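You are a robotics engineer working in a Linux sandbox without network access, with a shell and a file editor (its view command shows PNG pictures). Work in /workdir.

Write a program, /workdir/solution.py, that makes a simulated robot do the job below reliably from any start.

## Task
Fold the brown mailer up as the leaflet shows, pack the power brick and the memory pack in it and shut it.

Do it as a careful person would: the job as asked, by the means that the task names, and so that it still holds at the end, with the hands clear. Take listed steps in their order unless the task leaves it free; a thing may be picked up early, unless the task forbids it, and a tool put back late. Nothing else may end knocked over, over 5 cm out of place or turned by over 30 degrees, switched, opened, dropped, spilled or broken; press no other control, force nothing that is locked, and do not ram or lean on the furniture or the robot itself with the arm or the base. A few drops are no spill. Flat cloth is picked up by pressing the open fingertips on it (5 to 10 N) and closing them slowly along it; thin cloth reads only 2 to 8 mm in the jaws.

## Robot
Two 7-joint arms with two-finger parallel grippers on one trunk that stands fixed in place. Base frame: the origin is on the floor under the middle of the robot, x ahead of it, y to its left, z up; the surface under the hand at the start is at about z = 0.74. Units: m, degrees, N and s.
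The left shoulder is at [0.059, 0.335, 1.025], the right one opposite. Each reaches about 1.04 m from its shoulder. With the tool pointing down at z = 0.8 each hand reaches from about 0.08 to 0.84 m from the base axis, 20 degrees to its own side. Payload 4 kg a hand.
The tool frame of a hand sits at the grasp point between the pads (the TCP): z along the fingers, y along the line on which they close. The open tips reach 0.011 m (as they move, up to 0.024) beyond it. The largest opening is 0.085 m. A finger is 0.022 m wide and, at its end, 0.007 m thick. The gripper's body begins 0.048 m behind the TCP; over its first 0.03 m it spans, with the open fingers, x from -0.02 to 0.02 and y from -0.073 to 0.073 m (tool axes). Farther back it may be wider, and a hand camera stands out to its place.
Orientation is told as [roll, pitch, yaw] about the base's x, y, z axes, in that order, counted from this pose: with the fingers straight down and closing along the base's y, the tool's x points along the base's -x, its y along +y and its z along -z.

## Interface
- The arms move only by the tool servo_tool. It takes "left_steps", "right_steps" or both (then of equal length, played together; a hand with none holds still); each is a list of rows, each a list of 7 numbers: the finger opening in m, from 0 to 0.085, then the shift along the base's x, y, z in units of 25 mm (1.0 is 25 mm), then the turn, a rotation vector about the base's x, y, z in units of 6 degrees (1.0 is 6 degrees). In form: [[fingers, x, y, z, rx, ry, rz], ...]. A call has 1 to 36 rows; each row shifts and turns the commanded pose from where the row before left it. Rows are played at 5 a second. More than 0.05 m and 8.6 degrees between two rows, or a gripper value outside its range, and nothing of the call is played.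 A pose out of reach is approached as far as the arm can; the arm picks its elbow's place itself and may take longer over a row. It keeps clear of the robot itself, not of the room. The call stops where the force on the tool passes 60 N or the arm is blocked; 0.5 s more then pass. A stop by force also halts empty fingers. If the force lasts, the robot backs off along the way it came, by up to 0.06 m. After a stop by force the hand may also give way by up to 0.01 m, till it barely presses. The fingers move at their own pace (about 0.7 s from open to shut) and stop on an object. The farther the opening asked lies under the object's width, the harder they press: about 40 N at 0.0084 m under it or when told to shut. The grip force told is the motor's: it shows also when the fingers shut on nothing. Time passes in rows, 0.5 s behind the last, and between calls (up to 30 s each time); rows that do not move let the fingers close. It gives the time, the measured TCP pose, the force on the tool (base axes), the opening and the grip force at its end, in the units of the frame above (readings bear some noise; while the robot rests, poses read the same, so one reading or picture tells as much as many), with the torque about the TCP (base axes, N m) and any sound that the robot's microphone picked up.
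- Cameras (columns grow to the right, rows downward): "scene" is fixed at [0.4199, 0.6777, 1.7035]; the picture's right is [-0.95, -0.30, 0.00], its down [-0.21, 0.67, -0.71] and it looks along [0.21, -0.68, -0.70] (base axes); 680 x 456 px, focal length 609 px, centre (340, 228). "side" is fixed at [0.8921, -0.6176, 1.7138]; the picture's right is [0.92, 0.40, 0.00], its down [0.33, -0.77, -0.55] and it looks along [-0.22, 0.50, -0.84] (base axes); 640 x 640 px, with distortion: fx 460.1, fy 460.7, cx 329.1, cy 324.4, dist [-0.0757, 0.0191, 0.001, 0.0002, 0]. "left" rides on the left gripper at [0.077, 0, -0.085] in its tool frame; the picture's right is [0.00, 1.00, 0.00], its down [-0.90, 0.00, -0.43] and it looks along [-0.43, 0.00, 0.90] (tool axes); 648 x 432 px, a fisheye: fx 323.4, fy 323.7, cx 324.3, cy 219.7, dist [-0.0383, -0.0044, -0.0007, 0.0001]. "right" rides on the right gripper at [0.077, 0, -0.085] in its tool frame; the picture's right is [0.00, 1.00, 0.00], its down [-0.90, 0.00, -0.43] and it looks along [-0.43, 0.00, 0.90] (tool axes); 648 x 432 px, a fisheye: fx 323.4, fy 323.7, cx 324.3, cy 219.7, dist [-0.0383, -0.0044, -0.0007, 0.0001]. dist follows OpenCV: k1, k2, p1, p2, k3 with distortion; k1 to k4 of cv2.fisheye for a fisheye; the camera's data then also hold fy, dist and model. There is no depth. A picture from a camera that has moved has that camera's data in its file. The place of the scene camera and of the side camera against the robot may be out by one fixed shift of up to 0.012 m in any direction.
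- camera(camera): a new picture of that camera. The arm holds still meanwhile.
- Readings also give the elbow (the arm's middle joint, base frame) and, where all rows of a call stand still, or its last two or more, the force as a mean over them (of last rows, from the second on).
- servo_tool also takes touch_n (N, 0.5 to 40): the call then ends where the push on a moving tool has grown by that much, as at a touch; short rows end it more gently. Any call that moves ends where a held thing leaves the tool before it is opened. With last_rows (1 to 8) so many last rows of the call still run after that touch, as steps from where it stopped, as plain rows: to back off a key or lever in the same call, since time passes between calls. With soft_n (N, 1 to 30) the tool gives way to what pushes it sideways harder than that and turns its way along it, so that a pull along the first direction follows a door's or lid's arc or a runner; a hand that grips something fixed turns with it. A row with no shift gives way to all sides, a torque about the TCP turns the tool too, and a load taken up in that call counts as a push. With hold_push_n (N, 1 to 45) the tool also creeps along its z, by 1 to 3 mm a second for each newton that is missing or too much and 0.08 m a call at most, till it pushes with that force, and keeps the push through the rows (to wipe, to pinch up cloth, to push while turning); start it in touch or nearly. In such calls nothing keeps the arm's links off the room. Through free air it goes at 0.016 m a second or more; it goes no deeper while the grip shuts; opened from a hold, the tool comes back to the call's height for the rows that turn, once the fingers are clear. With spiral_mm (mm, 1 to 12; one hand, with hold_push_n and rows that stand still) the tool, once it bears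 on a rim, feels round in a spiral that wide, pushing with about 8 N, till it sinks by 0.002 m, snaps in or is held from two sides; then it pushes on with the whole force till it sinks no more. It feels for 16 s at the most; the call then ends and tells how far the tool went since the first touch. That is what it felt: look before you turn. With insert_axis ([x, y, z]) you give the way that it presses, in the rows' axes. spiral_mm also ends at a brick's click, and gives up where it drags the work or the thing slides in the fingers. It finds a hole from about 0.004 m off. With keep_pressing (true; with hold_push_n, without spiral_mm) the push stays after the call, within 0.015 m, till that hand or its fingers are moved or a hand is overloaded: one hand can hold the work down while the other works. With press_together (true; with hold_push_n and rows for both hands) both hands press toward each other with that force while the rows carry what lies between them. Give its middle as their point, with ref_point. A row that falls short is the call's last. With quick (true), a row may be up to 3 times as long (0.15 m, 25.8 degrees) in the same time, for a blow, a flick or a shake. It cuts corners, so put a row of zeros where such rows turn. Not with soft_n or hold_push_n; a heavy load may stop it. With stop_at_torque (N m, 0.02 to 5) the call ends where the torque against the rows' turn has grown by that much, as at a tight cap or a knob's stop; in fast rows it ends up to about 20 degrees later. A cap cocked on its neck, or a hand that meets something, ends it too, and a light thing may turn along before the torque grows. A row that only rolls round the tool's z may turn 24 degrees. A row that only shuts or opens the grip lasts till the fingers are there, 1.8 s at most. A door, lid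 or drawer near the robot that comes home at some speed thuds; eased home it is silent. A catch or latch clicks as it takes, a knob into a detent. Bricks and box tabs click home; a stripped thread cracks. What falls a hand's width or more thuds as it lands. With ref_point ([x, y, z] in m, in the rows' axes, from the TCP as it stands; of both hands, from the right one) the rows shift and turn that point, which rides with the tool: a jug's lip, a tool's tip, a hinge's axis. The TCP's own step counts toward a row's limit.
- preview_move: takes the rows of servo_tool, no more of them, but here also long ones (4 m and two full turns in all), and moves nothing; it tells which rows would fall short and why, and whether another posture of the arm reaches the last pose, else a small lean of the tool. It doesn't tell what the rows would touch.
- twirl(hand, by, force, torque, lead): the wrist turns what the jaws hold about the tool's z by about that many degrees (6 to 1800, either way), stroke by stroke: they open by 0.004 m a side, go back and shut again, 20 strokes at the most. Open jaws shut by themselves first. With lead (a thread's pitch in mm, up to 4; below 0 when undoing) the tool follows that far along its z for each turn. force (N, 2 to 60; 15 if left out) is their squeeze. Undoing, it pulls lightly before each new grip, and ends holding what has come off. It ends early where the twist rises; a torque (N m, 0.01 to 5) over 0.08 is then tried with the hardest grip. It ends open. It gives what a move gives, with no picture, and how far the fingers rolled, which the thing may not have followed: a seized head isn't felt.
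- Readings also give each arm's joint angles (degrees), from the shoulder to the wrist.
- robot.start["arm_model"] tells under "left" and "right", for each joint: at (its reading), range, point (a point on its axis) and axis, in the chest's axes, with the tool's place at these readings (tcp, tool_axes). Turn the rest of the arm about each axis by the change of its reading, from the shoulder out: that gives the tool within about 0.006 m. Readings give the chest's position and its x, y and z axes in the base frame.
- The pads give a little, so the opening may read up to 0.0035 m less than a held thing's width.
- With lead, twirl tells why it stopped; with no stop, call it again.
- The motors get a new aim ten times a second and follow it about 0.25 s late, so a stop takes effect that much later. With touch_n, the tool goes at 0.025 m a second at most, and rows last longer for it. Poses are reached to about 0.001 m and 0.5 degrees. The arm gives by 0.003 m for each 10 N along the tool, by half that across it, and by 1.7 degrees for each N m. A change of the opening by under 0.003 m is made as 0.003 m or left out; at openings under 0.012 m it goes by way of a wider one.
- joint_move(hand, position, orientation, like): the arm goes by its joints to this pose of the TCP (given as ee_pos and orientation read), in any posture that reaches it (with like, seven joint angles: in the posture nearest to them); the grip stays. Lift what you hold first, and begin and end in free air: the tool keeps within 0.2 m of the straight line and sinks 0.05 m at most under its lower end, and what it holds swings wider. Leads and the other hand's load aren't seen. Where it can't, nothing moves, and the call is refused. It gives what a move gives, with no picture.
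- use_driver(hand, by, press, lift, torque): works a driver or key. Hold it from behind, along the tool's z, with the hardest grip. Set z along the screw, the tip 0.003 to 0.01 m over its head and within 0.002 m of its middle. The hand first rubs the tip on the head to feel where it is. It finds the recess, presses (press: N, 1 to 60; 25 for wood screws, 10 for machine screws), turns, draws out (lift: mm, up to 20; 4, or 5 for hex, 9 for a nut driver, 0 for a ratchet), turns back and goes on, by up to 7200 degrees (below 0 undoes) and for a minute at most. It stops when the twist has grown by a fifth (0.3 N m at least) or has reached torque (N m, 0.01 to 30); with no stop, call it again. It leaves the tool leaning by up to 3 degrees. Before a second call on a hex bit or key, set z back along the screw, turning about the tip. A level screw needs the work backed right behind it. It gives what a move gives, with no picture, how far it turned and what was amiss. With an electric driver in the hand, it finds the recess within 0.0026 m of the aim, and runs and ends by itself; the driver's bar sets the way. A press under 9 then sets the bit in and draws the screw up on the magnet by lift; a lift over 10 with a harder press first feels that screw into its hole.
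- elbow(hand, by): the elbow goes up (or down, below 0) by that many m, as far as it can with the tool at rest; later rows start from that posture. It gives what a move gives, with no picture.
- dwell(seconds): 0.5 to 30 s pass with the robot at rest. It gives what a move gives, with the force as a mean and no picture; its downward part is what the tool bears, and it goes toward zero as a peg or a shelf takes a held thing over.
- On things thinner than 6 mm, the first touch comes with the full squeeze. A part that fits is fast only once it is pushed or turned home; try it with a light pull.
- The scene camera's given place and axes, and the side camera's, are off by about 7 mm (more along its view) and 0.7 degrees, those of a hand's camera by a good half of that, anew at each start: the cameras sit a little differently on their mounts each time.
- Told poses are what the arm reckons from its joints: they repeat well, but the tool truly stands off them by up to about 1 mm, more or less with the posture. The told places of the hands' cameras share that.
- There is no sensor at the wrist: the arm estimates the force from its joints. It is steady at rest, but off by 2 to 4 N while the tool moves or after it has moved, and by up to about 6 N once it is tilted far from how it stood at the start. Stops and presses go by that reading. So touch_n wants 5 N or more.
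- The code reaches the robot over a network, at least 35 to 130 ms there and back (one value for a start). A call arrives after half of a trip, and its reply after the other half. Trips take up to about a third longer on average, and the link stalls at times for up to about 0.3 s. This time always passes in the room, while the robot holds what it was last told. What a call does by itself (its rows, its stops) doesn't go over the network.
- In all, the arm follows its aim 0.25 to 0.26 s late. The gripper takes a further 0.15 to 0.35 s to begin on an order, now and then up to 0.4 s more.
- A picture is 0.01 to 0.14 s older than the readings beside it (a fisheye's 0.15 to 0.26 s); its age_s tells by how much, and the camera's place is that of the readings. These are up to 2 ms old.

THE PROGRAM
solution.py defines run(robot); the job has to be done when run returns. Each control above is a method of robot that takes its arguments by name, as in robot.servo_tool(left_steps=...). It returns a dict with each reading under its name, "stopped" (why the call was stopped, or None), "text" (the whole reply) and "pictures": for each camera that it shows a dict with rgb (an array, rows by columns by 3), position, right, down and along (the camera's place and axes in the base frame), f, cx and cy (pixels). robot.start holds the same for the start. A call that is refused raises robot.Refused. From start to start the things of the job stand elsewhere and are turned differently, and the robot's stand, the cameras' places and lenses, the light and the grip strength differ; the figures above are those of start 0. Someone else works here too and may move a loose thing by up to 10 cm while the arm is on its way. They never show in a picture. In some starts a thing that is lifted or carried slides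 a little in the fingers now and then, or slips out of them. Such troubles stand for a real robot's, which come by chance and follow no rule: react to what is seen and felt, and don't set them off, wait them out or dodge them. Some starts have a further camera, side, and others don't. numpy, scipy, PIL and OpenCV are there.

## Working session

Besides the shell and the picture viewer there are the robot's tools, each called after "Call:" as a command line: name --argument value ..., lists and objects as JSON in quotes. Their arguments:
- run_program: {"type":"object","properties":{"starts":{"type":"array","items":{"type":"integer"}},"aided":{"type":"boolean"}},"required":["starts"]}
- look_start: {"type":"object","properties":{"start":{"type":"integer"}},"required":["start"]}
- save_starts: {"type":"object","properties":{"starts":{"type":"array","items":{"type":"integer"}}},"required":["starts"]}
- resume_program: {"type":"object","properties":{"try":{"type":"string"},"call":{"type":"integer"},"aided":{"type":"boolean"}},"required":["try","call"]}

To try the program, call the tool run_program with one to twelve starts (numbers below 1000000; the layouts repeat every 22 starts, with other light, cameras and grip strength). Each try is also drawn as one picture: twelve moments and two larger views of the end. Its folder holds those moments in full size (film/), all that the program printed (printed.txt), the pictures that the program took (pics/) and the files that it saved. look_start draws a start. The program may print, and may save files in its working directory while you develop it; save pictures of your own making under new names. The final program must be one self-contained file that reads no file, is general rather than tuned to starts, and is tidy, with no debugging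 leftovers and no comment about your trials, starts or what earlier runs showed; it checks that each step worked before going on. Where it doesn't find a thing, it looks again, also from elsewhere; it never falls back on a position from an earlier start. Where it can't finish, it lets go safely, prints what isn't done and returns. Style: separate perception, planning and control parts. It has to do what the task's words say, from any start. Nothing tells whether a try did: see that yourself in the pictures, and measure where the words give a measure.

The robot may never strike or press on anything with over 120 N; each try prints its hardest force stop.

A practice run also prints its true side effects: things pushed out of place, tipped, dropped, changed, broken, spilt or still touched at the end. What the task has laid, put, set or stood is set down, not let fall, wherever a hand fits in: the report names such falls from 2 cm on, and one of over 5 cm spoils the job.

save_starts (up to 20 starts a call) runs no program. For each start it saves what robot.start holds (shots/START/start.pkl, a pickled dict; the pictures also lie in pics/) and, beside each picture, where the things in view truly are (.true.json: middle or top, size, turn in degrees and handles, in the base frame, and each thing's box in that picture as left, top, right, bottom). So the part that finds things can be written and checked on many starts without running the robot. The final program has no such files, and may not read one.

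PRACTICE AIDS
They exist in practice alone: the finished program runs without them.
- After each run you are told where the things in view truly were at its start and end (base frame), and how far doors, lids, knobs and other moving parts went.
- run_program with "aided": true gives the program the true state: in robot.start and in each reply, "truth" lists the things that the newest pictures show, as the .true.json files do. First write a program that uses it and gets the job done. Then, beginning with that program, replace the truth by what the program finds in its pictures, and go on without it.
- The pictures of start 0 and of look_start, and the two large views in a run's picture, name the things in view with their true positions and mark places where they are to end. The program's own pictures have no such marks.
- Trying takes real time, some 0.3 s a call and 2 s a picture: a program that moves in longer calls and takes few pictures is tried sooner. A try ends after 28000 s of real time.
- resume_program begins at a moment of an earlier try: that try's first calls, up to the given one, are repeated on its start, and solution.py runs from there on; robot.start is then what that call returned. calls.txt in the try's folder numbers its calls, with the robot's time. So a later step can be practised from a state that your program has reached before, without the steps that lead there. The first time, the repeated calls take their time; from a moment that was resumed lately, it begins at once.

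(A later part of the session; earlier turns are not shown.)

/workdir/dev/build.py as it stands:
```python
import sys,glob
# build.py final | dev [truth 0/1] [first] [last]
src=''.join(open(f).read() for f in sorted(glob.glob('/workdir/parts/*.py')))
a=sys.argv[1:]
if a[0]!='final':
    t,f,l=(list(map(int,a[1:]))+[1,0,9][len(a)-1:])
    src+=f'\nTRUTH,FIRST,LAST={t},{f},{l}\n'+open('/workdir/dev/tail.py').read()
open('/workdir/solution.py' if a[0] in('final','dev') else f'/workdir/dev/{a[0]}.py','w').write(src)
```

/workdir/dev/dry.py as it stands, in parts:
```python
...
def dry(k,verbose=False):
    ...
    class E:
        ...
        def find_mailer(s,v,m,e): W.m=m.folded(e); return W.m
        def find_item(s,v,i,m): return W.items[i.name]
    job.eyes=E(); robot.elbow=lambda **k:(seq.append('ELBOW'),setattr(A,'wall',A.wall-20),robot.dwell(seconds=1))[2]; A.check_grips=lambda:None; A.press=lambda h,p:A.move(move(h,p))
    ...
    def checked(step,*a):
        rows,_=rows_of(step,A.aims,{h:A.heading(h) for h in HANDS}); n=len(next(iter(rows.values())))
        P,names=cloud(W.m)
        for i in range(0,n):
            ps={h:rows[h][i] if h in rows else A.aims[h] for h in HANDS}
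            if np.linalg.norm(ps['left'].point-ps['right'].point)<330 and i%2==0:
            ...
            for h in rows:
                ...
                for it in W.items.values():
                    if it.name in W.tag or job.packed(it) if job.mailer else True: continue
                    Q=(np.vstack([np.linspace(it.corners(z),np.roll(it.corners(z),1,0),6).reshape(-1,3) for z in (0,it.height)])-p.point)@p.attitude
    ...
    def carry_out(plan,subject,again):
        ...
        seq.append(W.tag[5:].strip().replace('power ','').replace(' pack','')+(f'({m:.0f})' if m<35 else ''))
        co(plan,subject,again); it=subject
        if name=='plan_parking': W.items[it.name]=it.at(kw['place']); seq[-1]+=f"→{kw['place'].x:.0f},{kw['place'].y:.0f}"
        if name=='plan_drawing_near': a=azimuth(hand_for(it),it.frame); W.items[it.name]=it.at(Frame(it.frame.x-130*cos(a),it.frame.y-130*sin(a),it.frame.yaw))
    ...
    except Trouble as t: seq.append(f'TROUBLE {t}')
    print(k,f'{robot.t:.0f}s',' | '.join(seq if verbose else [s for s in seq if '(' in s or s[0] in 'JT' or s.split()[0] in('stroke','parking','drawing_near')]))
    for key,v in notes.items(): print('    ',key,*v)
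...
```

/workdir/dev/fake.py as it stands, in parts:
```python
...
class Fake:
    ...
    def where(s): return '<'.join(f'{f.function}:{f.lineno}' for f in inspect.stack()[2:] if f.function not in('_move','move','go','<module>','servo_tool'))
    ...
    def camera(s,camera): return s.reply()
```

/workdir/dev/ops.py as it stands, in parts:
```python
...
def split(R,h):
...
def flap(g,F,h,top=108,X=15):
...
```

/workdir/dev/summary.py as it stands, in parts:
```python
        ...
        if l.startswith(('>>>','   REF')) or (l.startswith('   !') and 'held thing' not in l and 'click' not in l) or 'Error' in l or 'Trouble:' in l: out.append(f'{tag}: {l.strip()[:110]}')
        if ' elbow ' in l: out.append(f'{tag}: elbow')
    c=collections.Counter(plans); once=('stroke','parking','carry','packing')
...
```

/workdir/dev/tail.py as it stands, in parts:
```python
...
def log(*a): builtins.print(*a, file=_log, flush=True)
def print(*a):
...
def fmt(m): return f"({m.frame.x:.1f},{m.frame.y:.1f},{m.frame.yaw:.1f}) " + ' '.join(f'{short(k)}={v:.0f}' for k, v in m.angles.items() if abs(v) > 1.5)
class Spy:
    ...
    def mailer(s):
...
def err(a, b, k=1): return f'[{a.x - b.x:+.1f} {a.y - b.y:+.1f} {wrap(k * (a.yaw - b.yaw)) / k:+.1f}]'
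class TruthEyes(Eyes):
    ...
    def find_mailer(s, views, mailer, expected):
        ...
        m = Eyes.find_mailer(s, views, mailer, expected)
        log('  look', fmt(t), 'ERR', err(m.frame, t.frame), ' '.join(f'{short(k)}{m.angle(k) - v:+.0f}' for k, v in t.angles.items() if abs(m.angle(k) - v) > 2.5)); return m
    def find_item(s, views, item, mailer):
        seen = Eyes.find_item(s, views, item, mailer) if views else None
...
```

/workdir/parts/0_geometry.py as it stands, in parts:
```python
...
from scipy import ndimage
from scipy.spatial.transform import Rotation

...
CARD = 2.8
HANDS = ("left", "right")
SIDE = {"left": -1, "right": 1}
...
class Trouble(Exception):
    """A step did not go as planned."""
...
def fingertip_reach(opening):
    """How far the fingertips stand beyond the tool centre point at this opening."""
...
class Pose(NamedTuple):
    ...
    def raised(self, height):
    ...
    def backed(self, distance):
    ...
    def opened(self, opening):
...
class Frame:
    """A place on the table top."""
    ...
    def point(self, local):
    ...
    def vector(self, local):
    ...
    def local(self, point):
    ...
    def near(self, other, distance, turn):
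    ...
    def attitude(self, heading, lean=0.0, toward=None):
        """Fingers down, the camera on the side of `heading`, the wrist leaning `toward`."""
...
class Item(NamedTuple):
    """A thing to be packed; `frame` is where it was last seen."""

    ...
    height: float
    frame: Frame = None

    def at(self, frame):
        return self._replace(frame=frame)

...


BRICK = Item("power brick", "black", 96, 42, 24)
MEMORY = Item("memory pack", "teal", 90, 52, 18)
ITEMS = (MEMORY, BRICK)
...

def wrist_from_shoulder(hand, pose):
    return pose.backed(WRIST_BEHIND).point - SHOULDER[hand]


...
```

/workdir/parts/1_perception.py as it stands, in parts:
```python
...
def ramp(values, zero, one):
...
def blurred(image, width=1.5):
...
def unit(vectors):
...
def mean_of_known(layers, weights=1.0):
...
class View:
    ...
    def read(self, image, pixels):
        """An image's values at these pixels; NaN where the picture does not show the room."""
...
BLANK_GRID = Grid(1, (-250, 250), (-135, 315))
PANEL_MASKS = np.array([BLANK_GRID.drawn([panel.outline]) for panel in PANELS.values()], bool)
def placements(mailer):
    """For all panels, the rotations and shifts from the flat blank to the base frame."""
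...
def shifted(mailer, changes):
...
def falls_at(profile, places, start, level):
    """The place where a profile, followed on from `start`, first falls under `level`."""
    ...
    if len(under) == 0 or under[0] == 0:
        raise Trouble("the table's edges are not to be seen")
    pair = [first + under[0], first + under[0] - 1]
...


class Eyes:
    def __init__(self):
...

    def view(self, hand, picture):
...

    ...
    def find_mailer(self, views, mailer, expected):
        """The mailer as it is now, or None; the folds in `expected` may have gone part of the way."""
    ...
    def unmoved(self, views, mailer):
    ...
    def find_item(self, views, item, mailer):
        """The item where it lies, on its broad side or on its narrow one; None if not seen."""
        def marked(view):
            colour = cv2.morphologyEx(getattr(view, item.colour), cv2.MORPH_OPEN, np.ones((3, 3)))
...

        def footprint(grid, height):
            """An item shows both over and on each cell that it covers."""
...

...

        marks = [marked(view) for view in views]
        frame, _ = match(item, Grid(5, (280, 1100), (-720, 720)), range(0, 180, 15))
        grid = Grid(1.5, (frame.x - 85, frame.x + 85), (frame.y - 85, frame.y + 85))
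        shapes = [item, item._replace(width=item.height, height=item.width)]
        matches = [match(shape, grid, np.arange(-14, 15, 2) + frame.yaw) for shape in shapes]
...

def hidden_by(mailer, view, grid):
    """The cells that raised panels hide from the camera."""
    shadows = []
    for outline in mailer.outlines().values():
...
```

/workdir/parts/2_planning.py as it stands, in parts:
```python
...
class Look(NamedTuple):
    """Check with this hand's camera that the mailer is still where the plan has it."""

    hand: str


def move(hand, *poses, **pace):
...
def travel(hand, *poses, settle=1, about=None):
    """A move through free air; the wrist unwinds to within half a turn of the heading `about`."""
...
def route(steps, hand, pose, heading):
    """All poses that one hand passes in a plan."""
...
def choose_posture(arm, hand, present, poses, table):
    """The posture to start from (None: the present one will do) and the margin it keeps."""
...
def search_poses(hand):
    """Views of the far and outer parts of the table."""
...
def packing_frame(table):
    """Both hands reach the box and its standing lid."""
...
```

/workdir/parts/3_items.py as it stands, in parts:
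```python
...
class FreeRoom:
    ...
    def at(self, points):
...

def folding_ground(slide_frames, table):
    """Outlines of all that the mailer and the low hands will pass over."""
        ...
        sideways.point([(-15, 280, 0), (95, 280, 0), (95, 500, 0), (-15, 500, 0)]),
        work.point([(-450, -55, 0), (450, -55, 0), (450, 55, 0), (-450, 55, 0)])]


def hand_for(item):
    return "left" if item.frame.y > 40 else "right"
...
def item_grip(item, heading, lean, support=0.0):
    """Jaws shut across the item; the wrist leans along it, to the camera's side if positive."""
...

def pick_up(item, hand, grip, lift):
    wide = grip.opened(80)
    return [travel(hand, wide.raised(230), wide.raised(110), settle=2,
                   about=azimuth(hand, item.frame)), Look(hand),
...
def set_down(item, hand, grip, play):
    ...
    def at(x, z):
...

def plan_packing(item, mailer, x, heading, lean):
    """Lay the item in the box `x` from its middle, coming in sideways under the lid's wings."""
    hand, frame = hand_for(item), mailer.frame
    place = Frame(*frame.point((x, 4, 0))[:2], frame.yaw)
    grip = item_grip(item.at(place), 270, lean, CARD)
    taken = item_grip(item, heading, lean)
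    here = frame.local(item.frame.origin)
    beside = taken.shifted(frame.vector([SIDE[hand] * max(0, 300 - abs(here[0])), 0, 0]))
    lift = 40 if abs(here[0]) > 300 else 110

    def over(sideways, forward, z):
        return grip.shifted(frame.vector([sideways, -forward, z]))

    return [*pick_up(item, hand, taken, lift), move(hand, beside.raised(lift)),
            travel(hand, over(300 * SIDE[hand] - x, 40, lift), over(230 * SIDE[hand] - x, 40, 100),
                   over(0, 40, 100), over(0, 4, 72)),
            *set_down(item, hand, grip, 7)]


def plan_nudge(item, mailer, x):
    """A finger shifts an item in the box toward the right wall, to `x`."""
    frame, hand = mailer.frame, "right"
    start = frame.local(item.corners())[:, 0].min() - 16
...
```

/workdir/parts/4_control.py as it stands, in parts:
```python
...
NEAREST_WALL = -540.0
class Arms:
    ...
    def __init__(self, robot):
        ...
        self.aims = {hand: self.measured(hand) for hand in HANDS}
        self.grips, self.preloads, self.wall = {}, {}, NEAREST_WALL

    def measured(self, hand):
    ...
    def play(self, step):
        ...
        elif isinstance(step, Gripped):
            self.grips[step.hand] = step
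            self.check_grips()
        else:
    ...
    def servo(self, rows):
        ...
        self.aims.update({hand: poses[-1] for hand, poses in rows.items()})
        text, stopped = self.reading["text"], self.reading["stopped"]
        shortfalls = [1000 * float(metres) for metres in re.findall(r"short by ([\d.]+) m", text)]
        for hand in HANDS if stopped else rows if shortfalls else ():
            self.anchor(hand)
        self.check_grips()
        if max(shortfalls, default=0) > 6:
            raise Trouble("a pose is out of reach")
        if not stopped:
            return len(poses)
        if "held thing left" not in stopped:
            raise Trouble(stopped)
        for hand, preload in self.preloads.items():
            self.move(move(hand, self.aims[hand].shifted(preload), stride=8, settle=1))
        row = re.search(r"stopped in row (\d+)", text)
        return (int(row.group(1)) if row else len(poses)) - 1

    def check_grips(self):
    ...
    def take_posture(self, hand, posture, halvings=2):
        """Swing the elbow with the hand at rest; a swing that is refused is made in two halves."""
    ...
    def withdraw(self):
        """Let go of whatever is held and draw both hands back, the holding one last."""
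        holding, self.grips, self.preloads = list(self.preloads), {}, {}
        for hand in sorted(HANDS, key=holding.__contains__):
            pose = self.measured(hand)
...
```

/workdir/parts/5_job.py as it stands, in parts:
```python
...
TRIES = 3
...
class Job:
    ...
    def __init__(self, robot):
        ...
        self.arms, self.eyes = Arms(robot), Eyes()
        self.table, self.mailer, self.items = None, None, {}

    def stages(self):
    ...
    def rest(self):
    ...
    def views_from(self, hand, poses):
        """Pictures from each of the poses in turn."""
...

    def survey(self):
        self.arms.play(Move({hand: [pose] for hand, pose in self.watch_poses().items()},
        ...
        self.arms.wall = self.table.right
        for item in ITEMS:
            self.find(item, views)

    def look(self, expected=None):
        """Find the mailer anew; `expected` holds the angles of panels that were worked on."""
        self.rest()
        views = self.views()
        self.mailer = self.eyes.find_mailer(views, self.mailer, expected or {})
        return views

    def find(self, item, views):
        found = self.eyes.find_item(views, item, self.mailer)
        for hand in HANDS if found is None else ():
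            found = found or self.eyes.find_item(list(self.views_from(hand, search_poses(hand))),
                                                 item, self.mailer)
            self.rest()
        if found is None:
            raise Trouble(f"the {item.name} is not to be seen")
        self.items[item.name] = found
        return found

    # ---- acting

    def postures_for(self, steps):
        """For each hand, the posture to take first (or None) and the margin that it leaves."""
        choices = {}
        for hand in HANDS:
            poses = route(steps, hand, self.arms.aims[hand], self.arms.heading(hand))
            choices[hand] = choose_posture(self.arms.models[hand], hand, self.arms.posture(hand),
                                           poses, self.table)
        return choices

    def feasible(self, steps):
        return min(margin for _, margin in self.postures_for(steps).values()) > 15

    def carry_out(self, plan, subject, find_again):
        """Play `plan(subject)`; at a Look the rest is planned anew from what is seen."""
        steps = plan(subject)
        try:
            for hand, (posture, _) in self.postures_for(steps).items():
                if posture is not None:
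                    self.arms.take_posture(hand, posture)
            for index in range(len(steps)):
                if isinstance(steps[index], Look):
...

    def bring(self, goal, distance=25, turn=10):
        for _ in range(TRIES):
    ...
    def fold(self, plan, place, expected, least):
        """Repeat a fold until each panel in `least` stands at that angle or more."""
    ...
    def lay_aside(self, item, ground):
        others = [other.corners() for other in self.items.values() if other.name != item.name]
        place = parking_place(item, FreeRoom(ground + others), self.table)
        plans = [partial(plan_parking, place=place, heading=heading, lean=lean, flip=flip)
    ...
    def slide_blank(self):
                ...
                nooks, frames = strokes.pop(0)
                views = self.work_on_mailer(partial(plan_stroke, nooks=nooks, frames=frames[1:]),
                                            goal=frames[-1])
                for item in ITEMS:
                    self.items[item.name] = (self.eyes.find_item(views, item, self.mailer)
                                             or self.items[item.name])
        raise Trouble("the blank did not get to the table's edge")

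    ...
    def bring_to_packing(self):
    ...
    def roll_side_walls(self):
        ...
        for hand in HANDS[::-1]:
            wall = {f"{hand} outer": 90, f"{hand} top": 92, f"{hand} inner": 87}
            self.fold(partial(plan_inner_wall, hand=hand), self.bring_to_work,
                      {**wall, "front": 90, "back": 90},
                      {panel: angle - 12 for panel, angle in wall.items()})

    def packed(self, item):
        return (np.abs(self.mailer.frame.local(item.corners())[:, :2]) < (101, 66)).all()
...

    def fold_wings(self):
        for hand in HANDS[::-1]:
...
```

```bash
cd /workdir && python - <<'EOF'
def edit(p,*pairs):
    s=open(p).read()
    for a,b in pairs:
        assert s.count(a)==1,(p,a,s.count(a))
        s=s.replace(a,b)
    open(p,'w').write(s)
edit('parts/0_geometry.py',
('from scipy.spatial.transform','from scipy.spatial import cKDTree\nfrom scipy.spatial.transform'),
('''    """A thing to be packed; `frame` is where it was last seen."""''','''    """A thing to be packed, where it was last seen, and how far off its middle it is held."""'''),
('''    frame: Frame = None

''','''    frame: Frame = None
    slid: float = 0.0

'''),
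('''def wrist_from_shoulder''','''def hand_spheres(pose):
    """Centres and radii of spheres that stand for a hand, its camera and its wrist."""
    half, tip = pose.opening / 2, fingertip_reach(pose.opening)
    spheres = [(0, 0, -70, 26), (0, 0, -115, 40), (0, 0, -180, 42), (0, 0, -250, 42),
               (81, 0, -96, 20)]
    for side in (1, -1):
        spheres += [(x, side * (half + 3.5), tip - z, 4) for x in (-7, 7) for z in (4, 14, 24)]
        spheres += [(0, side * (half + 15), tip - 48, 15), (0, side * 50, -65, 20)]
    spheres = np.array(spheres)
    return np.c_[pose.point + spheres[:, :3] @ pose.attitude.T, spheres[:, 3]]


def wrist_from_shoulder'''))
s=open('parts/1_perception.py').read()
a=s.index('        def marked(view):'); b=s.index('        def footprint(grid')
s=s[:a]+s[b:]
open('parts/1_perception.py','w').write(s)
edit('parts/1_perception.py',
('marks = [marked(view) for view in views]','marks = [item_marks(view, item) for view in views]'),
('''        raise Trouble("the table's edges are not to be seen")''','''        raise Trouble("an edge that should be in view is not")'''),
('''class Eyes:''','''def item_marks(view, item):
    """An image that is 1 on the item, label and all, and -1 on table and card."""
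    colour = cv2.morphologyEx(getattr(view, item.colour), cv2.MORPH_OPEN, np.ones((3, 3)))
    close = cv2.dilate(colour, np.ones((17, 17)))
    plain = np.clip(view.wood + view.card, 1 - view.cool, 1)
    if item.colour == "black":
        table = cv2.dilate(np.where(view.wood > 0.5, blurred(view.light), -9), np.ones((15, 15)))
        plain = plain * (1 - close * ramp(view.light - table, -0.45, -0.75))
        plain = np.maximum(plain, cv2.dilate(view.teal, np.ones((5, 5))))
    return (1 - plain) * close - plain


class Eyes:'''),
('''

def hidden_by(''','''
    def slide_in_hand(self, view, item, hand_pose):
        """How far the held item's middle lies from the fingers, toward the camera."""
        along, across = unit(hand_pose.attitude[:, 0] * (1, 1, 0)), hand_pose.attitude[:, 1]
        underside = hand_pose.backed(-fingertip_reach(item.width)).raised(-8).point
        reaches = np.arange(90.0, 5, -1)
        points = underside + reaches[:, None] * along + np.linspace(-6, 6, 5)[:, None, None] * across
        profile = mean_of_known(view.seen(item_marks(view, item), points))
        return falls_at(-profile, reaches, reaches[0], 0) - item.length / 2


def hidden_by('''))
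edit('parts/2_planning.py',
('''    """Check with this hand's camera that the mailer is still where the plan has it."""

    hand: str
''','''    """Check with this hand's camera that what is worked on, or held, is where the plan has it."""

    hand: str
    held: bool = False
'''))
edit('parts/3_items.py',
('''def folding_ground(''','''def room_for_hand(poses, mailer, items):
    """The least gap that a hand on these poses keeps to the mailer and the items."""
    obstacles = [item.at(item.frame)._replace(length=part * item.length, width=item.width * side)
                 .corners(item.height)
                 for item in items for part in np.linspace(0, 1, 12) for side in np.linspace(0, 1, 6)]
    for mask, turn, shift in zip(PANEL_MASKS, *placements(mailer)):
        obstacles.append(BLANK_GRID.points[::3, ::3, :2][mask[::3, ::3]] @ turn[:, :2].T + shift)
    spheres = np.vstack([hand_spheres(pose) for pose in poses])
    return np.min(cKDTree(np.vstack(obstacles)).query(spheres[:, :3])[0] - spheres[:, 3])


def folding_ground('''.replace('item.at(item.frame)._replace','item._replace')),
('''def hand_for(''','''def packing_ground(table):
    return [packing_frame(table).point([(-250, -150, 0), (250, -150, 0), (250, 260, 0), (-250, 260, 0)])]


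def in_box(item, mailer):
    return (np.abs(mailer.frame.local(item.frame.origin)[:2]) < (95, 55)).all()


def stowed(item, mailer):
    """Whether the item lies in the box and leaves room for the lid's wings and flap."""
    corners = mailer.frame.local(item.corners())[:, :2]
    return ((corners > (-95, -53)) & (corners < (95, 68))).all()


def hand_for('''),
('''def pick_up(item, hand, grip, lift):
    wide = grip.opened(80)
''','''def pick_up(item, hand, grip, lift, opening=80):
    wide = grip.opened(opening)
'''))
s=open('parts/3_items.py').read()
a=s.index('def plan_packing('); b=s.index('def plan_nudge(')
s=s[:a]+'''def plan_packing(item, mailer, x, heading, lean):
    """Lay the item in the box `x` from its middle, coming in sideways under the lid's wings."""
    hand, frame = hand_for(item), mailer.frame
    place = Frame(*frame.point((x, 4 + item.slid, 0))[:2], frame.yaw)
    grip = item_grip(item.at(place), 270, lean, CARD)

    def over(sideways, forward, z):
        return grip.shifted(frame.vector([sideways, -forward, z]))

    if in_box(item, mailer):
        return [*pick_up(item, hand, item_grip(item, heading, lean, CARD), 72, item.width + 14),
                travel(hand, over(0, 4, 72)), *set_down(item, hand, grip, 7)]
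    taken, aside = item_grip(item, heading, lean), SIDE[hand] * frame.local(item.frame.origin)[0]
    beside = taken.shifted(frame.vector([SIDE[hand] * max(0, 260 - aside), 0, 0]))
    lift = 40 if aside > 170 else 110
    return [*pick_up(item, hand, taken, lift), move(hand, beside.raised(lift)),
            travel(hand, over(260 * SIDE[hand] - x, 12, lift), settle=2), Look(hand, held=True),
            move(hand, over(190 * SIDE[hand] - x, 12, 92), over(0, 12, 92), over(0, 4, 72)),
            *set_down(item, hand, grip, 7)]


'''+s[b:]
open('parts/3_items.py','w').write(s)
edit('parts/4_control.py',
('''        self.grips, self.preloads, self.wall = {}, {}, NEAREST_WALL
''','''        self.grips, self.trails, self.preloads = {}, {}, {}
        self.wall, self.clicks = NEAREST_WALL, 0
'''),
('''            self.grips[step.hand] = step
''','''            self.grips[step.hand], self.trails[step.hand] = step, [self.aims[step.hand]]
'''),
('''        text, stopped = self.reading["text"], self.reading["stopped"]
''','''        text, stopped = self.reading["text"], self.reading["stopped"]
        last_row = re.search(r"stopped in row (\\d+)", text)
        done = int(last_row.group(1)) - 1 if last_row else len(poses) - bool(stopped)
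        self.clicks += str(self.reading.get("heard")).count("click")
        for hand in self.grips:
            self.trails[hand] += rows.get(hand, [])[:done]
'''),
('''        if not stopped:
            return len(poses)
        if "held thing left" not in stopped:
            raise Trouble(stopped)
        for hand, preload in self.preloads.items():
            self.move(move(hand, self.aims[hand].shifted(preload), stride=8, settle=1))
        row = re.search(r"stopped in row (\\d+)", text)
        return (int(row.group(1)) if row else len(poses)) - 1
''','''        if stopped and "held thing left" not in stopped:
            raise Trouble(stopped)
        for hand, preload in self.preloads.items() if stopped else ():
            self.move(move(hand, self.aims[hand].shifted(preload), stride=8, settle=1))
        return done
'''),
('''        """Let go of whatever is held and draw both hands back, the holding one last."""
        holding, self.grips, self.preloads = list(self.preloads), {}, {}
''','''        """Put back what is gripped and draw both hands back, one that holds down last."""
        for hand in list(self.grips):
            with suppress(Trouble):
                self.move(move(hand, *self.trails[hand][::-1], settle=1))
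        holding, self.grips, self.preloads = list(self.preloads), {}, {}
'''))
s=open('parts/5_job.py').read()
a=s.index('    def look(self'); b=s.index('    def bring(self')
s=s[:a]+'''    def look(self, expected=None):
        """Find the mailer anew; `expected` holds the angles of panels that were worked on."""
        self.rest()
        self.last_views = self.views()
        seen = self.eyes.find_mailer(self.last_views, self.mailer, expected or {})
        if seen is None:
            views = self.last_views + [view for hand in HANDS for view in self.search(hand)]
            seen = self.eyes.find_mailer(views, self.mailer, expected or {})
        if seen is None:
            raise Trouble("the mailer is not to be seen")
        self.mailer = seen

    def find(self, item):
        """Find an item in the last pictures, else in new ones from elsewhere."""
        views = list(self.last_views)
        seen = self.eyes.find_item(views, item, self.mailer)
        for hand in sorted(HANDS, key=lambda hand: item.frame is None or hand != hand_for(item)):
            if seen is None:
                views += self.search(hand)
                seen = self.eyes.find_item(views, item, self.mailer)
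        if seen is None:
            raise Trouble(f"the {item.name} is not to be seen")
        self.items[item.name] = seen
        return seen

    # ---- acting

    def route_of(self, hand, steps):
        return route(steps, hand, self.arms.aims[hand], self.arms.heading(hand))

    def postures_for(self, steps):
        """For each hand, the posture to take first (or None) and the margin that it leaves."""
        return {hand: choose_posture(self.arms.models[hand], hand, self.arms.posture(hand),
                                     self.route_of(hand, steps), self.table) for hand in HANDS}

    def others(self, item):
        return [other for other in self.items.values() if other.name != item.name]

    def feasible(self, steps, item):
        """Whether the arm can follow the steps, and the hand touches nothing but the item."""
        poses = self.route_of(hand_for(item), steps)
        return (room_for_hand(poses, self.mailer, self.others(item)) > 0
                and min(margin for _, margin in self.postures_for(steps).values()) > 15)

    def carry_out(self, plan, subject, look_again):
        """Play `plan(subject)`; at a Look the rest is planned anew from what is seen."""
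        steps = plan(subject)
        try:
            for hand, (posture, _) in self.postures_for(steps).items():
                if posture is not None:
                    self.arms.take_posture(hand, posture)
            for index in range(len(steps)):
                if isinstance(steps[index], Look):
                    subject = look_again(steps[index], subject, self.views([steps[index].hand]))
                    steps = plan(subject)
                else:
                    self.arms.play(steps[index])
        except (Trouble, self.refused) as trouble:
            print(f"Trying again: {trouble}")
            self.arms.withdraw()

    def check_mailer(self, _, mailer, views):
        if not self.eyes.unmoved(views, mailer):
            raise Trouble("the mailer has moved")
        return mailer

    def check_item(self, look, item, views):
        if look.held:
            slid = self.eyes.slide_in_hand(views[0], item, self.arms.measured(look.hand))
            if abs(slid) > 25:
                raise Trouble(f"the {item.name} is held too far from its middle")
            return item._replace(slid=slid)
        seen = self.eyes.find_item(views, item, self.mailer)
        if (seen is None or not seen.frame.near(item.frame, 30, 25)
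                or hand_for(seen) != hand_for(item)):
            raise Trouble(f"the {item.name} has moved")
        return seen

    def work_on_mailer(self, plan, expected=None, goal=None):
        self.carry_out(plan, self.mailer, self.check_mailer)
        self.mailer = self.mailer.at(goal or self.mailer.frame)
        self.look(expected)

    def work_on_item(self, item, plans):
        """Carry out the first of the plans that is feasible; tell if there was one."""
        plan = next((plan for plan in plans if self.feasible(plan(item), item)), None)
        if plan:
            self.carry_out(plan, item, self.check_item)
            self.look()
            self.find(item)
        return plan is not None

'''+s[b:]
a=s.index('    def packed(self'); b=s.index('    def fold_wings(self')
s=s[:a]+'''    def make_room(self, item):
        """Move the box away from an item that lies too close to it, and lay the item aside."""
        frame, gap = self.mailer.frame, self.mailer.frame.y - item.frame.y
        if abs(gap) < 230:
            self.bring(Frame(frame.x, frame.y + np.sign(gap) * min(200, 280 - abs(gap)), frame.yaw))
        self.lay_aside(self.find(item), packing_ground(self.table))

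    def put_in(self, item, x):
        for _ in range(2 * TRIES):
            self.bring_to_packing()
            item = self.find(item)
            if stowed(item, self.mailer):
                return item
            plans = [partial(plan_packing, mailer=self.mailer, x=x, heading=heading, lean=lean)
                     for lean in (18, 28) for heading in (0, 180)]
            if not self.work_on_item(item, plans):
                if in_box(item, self.mailer):
                    return item
                self.make_room(item)
        raise Trouble(f"the {item.name} did not get into the box")

    def pack(self):
        memory = self.put_in(MEMORY, 16)
        for _ in range(TRIES):
            if self.mailer.frame.local(memory.corners())[:, 0].min() < 16:
                self.work_on_mailer(partial(plan_nudge, memory, x=49))
                memory = self.find(memory)
        self.put_in(BRICK, -16)

'''+s[b:]
open('parts/5_job.py','w').write(s)
edit('parts/5_job.py',
('''        self.table, self.mailer, self.items = None, None, {}
''','''        self.table, self.mailer, self.items, self.last_views = None, None, {}, []
'''),
('''    def survey(self):''','''    def search(self, hand):
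        views = list(self.views_from(hand, search_poses(hand)))
        self.rest()
        return views

    def survey(self):'''),
('''        for item in ITEMS:
            self.find(item, views)
''','''        self.last_views = views
        for item in ITEMS:
            self.find(item)
'''),
('''        others = [other.corners() for other in self.items.values() if other.name != item.name]
''','''        others = [other.corners() for other in self.others(item)]
'''),
('''                views = self.work_on_mailer(partial(plan_stroke, nooks=nooks, frames=frames[1:]),
                                            goal=frames[-1])
                for item in ITEMS:
                    self.items[item.name] = (self.eyes.find_item(views, item, self.mailer)
                                             or self.items[item.name])
''','''                self.work_on_mailer(partial(plan_stroke, nooks=nooks, frames=frames[1:]),
                                    goal=frames[-1])
                for name, item in self.items.items():
                    self.items[name] = self.eyes.find_item(self.last_views, item, self.mailer) or item
'''),
('''            wall = {f"{hand} outer": 90, f"{hand} top": 92, f"{hand} inner": 87}
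            self.fold(partial(plan_inner_wall, hand=hand), self.bring_to_work,
                      {**wall, "front": 90, "back": 90},
                      {panel: angle - 12 for panel, angle in wall.items()})
''','''            self.roll_side_wall(hand)

    def roll_side_wall(self, hand):
        """Both tabs should be heard to click; if not, the wall is pressed home once more."""
        plan, clicks = partial(plan_inner_wall, hand=hand), self.arms.clicks
        wall = {f"{hand} outer": 90, f"{hand} top": 92, f"{hand} inner": 87}
        expected, least = {**wall, "front": 90, "back": 90}, dict(zip(wall, (80, 65, 65)))
        self.fold(plan, self.bring_to_work, expected, least)
        if self.arms.clicks < clicks + 2:
            self.work_on_mailer(plan, expected)
            self.fold(plan, self.bring_to_work, expected, least)
'''))
edit('dev/tail.py',
('''    def find_item(s, views, item, mailer):''','''    def unmoved(s, views, mailer):
        if _log:
            with open('finds.jsonl', 'a') as o: o.write(json.dumps({'n': s.spy.n, 'views': 1, 'frame': [mailer.frame.x, mailer.frame.y, mailer.frame.yaw], 'angles': mailer.angles, 'expected': {}, 'mounts': {h: v.tolist() for h, v in s.mounts.items()}}) + '\\n')
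        ok = Eyes.unmoved(s, views, mailer); log('  unmoved', ok, round(s.quality[1], 2), err(mailer.frame, s.spy.mailer().frame)); return ok
    def slide_in_hand(s, view, item, pose):
        d = Eyes.slide_in_hand(s, view, item, pose); t = s.spy.truth[item.name]
        true = (np.array(t['centre']) * 1000 - pose.backed(-fingertip_reach(item.width)).point)
        log('  slid', round(d, 1), 'true', round(true @ unit(pose.attitude[:, 0] * (1, 1, 0)), 1), 'z', round(true[2], 1), t.get('tilt') or ''); return d
    def find_item(s, views, item, mailer):'''),
('''        log('  look', fmt(t), 'ERR',''','''        if m is None: log('  look', fmt(t), 'NONE', s.quality); return m
        log('  look', fmt(t), f'q{s.quality[1]:.2f}', 'ERR','''))
s=open('dev/dry.py').read()
s=s.replace("        def find_item(s,v,i,m)","        unmoved=lambda s,*a:True\n        slide_in_hand=lambda s,*a:0\n        def find_item(s,v,i,m)")
s=s.replace("job.packed(it) if job.mailer","in_box(it,job.mailer) if job.mailer").replace("it=subject\n","it=subject; A.clicks+=2\n        if isinstance(it,Item): seq[-1]+='<%.0f>'%rm\n").replace("        co(plan,subject,again);","        if isinstance(subject,Item): rm=room_for_hand(job.route_of(hand_for(subject),plan(subject)),job.mailer,job.others(subject))\n        co(plan,subject,again);")
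s=s.replace("s.split()[0] in('stroke','parking','drawing_near')","s.split()[0] in('stroke','parking','drawing_near','packing')")
open('dev/dry.py','w').write(s)
EOF
python dev/build.py sol 0; export NB=1 OMP_NUM_THREADS=1; python dev/dry.py 0 1 2 3 4 5 > /tmp/a.txt 2>&1 & python dev/dry.py 6 7 8 9 10 > /tmp/b.txt 2>&1; wait; cat /tmp/a.txt /tmp/b.txt | grep -v "^     (.*\(hands\|card\)"
```

```text
0 845s Jl | Jr | parking brick<99>→823,357 | stroke | Jr | Jr | Jl | Jl | packing memory<6> | packing brick<7>
1 848s Jl | Jr | parking brick<15>→724,360 | stroke | Jr | Jr | Jl | Jr | Jr | Jl | packing memory<6> | packing brick<6>
2 874s Jl | Jr | parking memory<48>→694,-277 | stroke | Jr | Jr | Jr | Jr | outer_wall right(33) | Jr | Jl | Jr | Jr | Jl | packing memory<6> | packing brick<7> | Jr
3 860s Jl | Jr | parking brick<90>→724,358 | stroke | Jr | Jr | Jl | Jl | Jr | Jl | packing memory<6> | packing brick<6> | Jr
4 900s Jl | Jr | parking memory<141>→694,-287 | stroke | Jr | front_wall(21) | Jr | back_wall(26) | Jr | Jr | outer_wall right(33) | Jr | Jr | Jr | Jl | Jr | packing memory | Jr<6> | packing brick<6> | Jr
5 872s Jl | Jr | parking memory<44>→685,-418 | parking brick<115>→775,352 | stroke | Jr | Jr | Jr | Jl | Jr | Jr | Jl | packing memory<6> | packing brick<6>
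6 897s Jl | Jr | parking memory<121>→694,-348 | parking brick | Jl<54>→714,332 | stroke | front_wall(19) | Jr | back_wall(26) | Jr | Jr | Jl | outer_wall right(33) | Jr | Jl | Jr | Jr | Jl | packing memory<6> | packing brick<6> | Jr
     ('plan_ears left', 'left', 'power brick') 9 
7 861s Jl | Jr | parking brick<56>→821,354 | stroke | Jr | Jr | Jr | Jr | Jl | Jr | Jr | Jl | packing memory<6> | packing brick<7>
8 855s Jl | Jr | stroke | front_wall(27) | Jr | Jr | Jr | outer_wall right(33) | Jr | Jl | Jr | Jr | Jl | packing memory<6> | drawing_near brick<37> | packing brick<6> | lid(33)
9 873s Jl | Jr | parking memory<56>→695,-268 | parking brick<28>→695,342 | stroke | front_wall(19) | Jr | back_wall(26) | Jr | Jr | Jl | Jr | Jl | packing memory<6> | packing brick<6> | Jr
     ('plan_ears right', 'right', 'memory pack') 8 
     ('plan_ears left', 'left', 'power brick') 2 
10 930s Jl | Jr | parking brick<194>→663,589 | stroke | stroke | stroke | stroke | Jr | Jr | Jr | Jr | outer_wall right(33) | Jr | Jr | Jr | Jl | drawing_near memory<143> | packing memory<6> | packing brick<6>
```

```bash
cd /workdir && python - <<'EOF'
p='parts/3_items.py'; s=open(p).read()
a='''        work.point([(-450, -55, 0), (450, -55, 0), (450, 55, 0), (-450, 55, 0)])]'''
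assert a in s
s=s.replace(a,'''        work.point([(-450, -55, 0), (450, -55, 0), (450, 55, 0), (300, 110, 0), (-300, 110, 0),
                    (-450, 55, 0)])]''')
open(p,'w').write(s)
p='dev/summary.py'; s=open(p).read()
s=s.replace("        if ' elbow ' in l:","""        m=re.search(r'ERR \\[(\\S+) (\\S+) (\\S+)\\](.*)',l)
        if l.startswith('  look') and ('NONE' in l or m and (max(abs(float(m[1])),abs(float(m[2])))>3.5 or abs(float(m[3]))>1.3 or float(re.search(r' q(\\S+)',l)[1])<0.75 or any(abs(int(v))>5 for k,v in re.findall(r'(\\w+?)([+-]\\d+)',m[4]) if k in('front','back','LO','RO','LW','RW') or tag[:4]=='ears' or k in('flap','lid') and tag!='lid'))): out.append(f"{tag}: {l[l.index(' q') if m else 0:][:120]}")
        if l.startswith('  item') and m and max(abs(float(m[1])),abs(float(m[2])))>8: out.append(f'{tag}: {l.strip()[:110]}')
        if l.startswith('  slid') and (abs(float(l.split()[1])-float(l.split()[3]))>4 or abs(float(l.split()[3]))>6): out.append(f'{tag}: {l.strip()}')
        if ' elbow ' in l:""")
open(p,'w').write(s)
EOF
python dev/build.py sol 0; export NB=1 OMP_NUM_THREADS=1; python dev/dry.py 0 2 3 5 7 > /tmp/a.txt 2>&1 & python dev/dry.py 4 6 8 9 10 > /tmp/b.txt 2>&1; wait; cat /tmp/a.txt /tmp/b.txt | grep -v "^     (.*\(hands\|card\)" | sed 's/ J[lr] |//g'; python dev/build.py dev 2 0 9
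```

```text
0 845s parking brick<99>→823,357 | stroke | packing memory<6> | packing brick<7>
2 874s parking memory<48>→724,-297 | stroke | outer_wall right(33) | packing memory<6> | packing brick<7> | Jr
3 860s parking brick<90>→724,398 | stroke | packing memory<6> | packing brick<6> | Jr
5 873s parking memory<44>→685,-438 | parking brick<115>→775,352 | stroke | packing memory<6> | packing brick<6>
7 861s parking brick<56>→821,354 | stroke | packing memory<6> | packing brick<7>
4 925s parking memory | Jr<141>→694,-337 | parking brick<87>→724,483 | stroke | front_wall(21) | back_wall(26) | outer_wall right(33) | packing memory | Jr<6> | packing brick<6>
6 897s parking memory<121>→694,-388 | parking brick | Jl<54>→744,312 | stroke | front_wall(19) | back_wall(26) | outer_wall right(33) | packing memory<6> | packing brick<6> | Jr
     ('plan_ears left', 'left', 'power brick') 10 
8 888s parking memory<114>→724,-297 | stroke | front_wall(27) | outer_wall right(33) | packing memory<6> | drawing_near brick<37> | packing brick<6> | Jr
9 873s parking memory<56>→715,-358 | parking brick<28>→745,302 | stroke | front_wall(19) | back_wall(26) | packing memory<6> | packing brick<6> | Jr
     ('plan_ears left', 'left', 'power brick') 13 
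10 930s parking brick<194>→663,589 | stroke | stroke | stroke | stroke | outer_wall right(33) | drawing_near memory<143> | packing memory<6> | packing brick<6>
```

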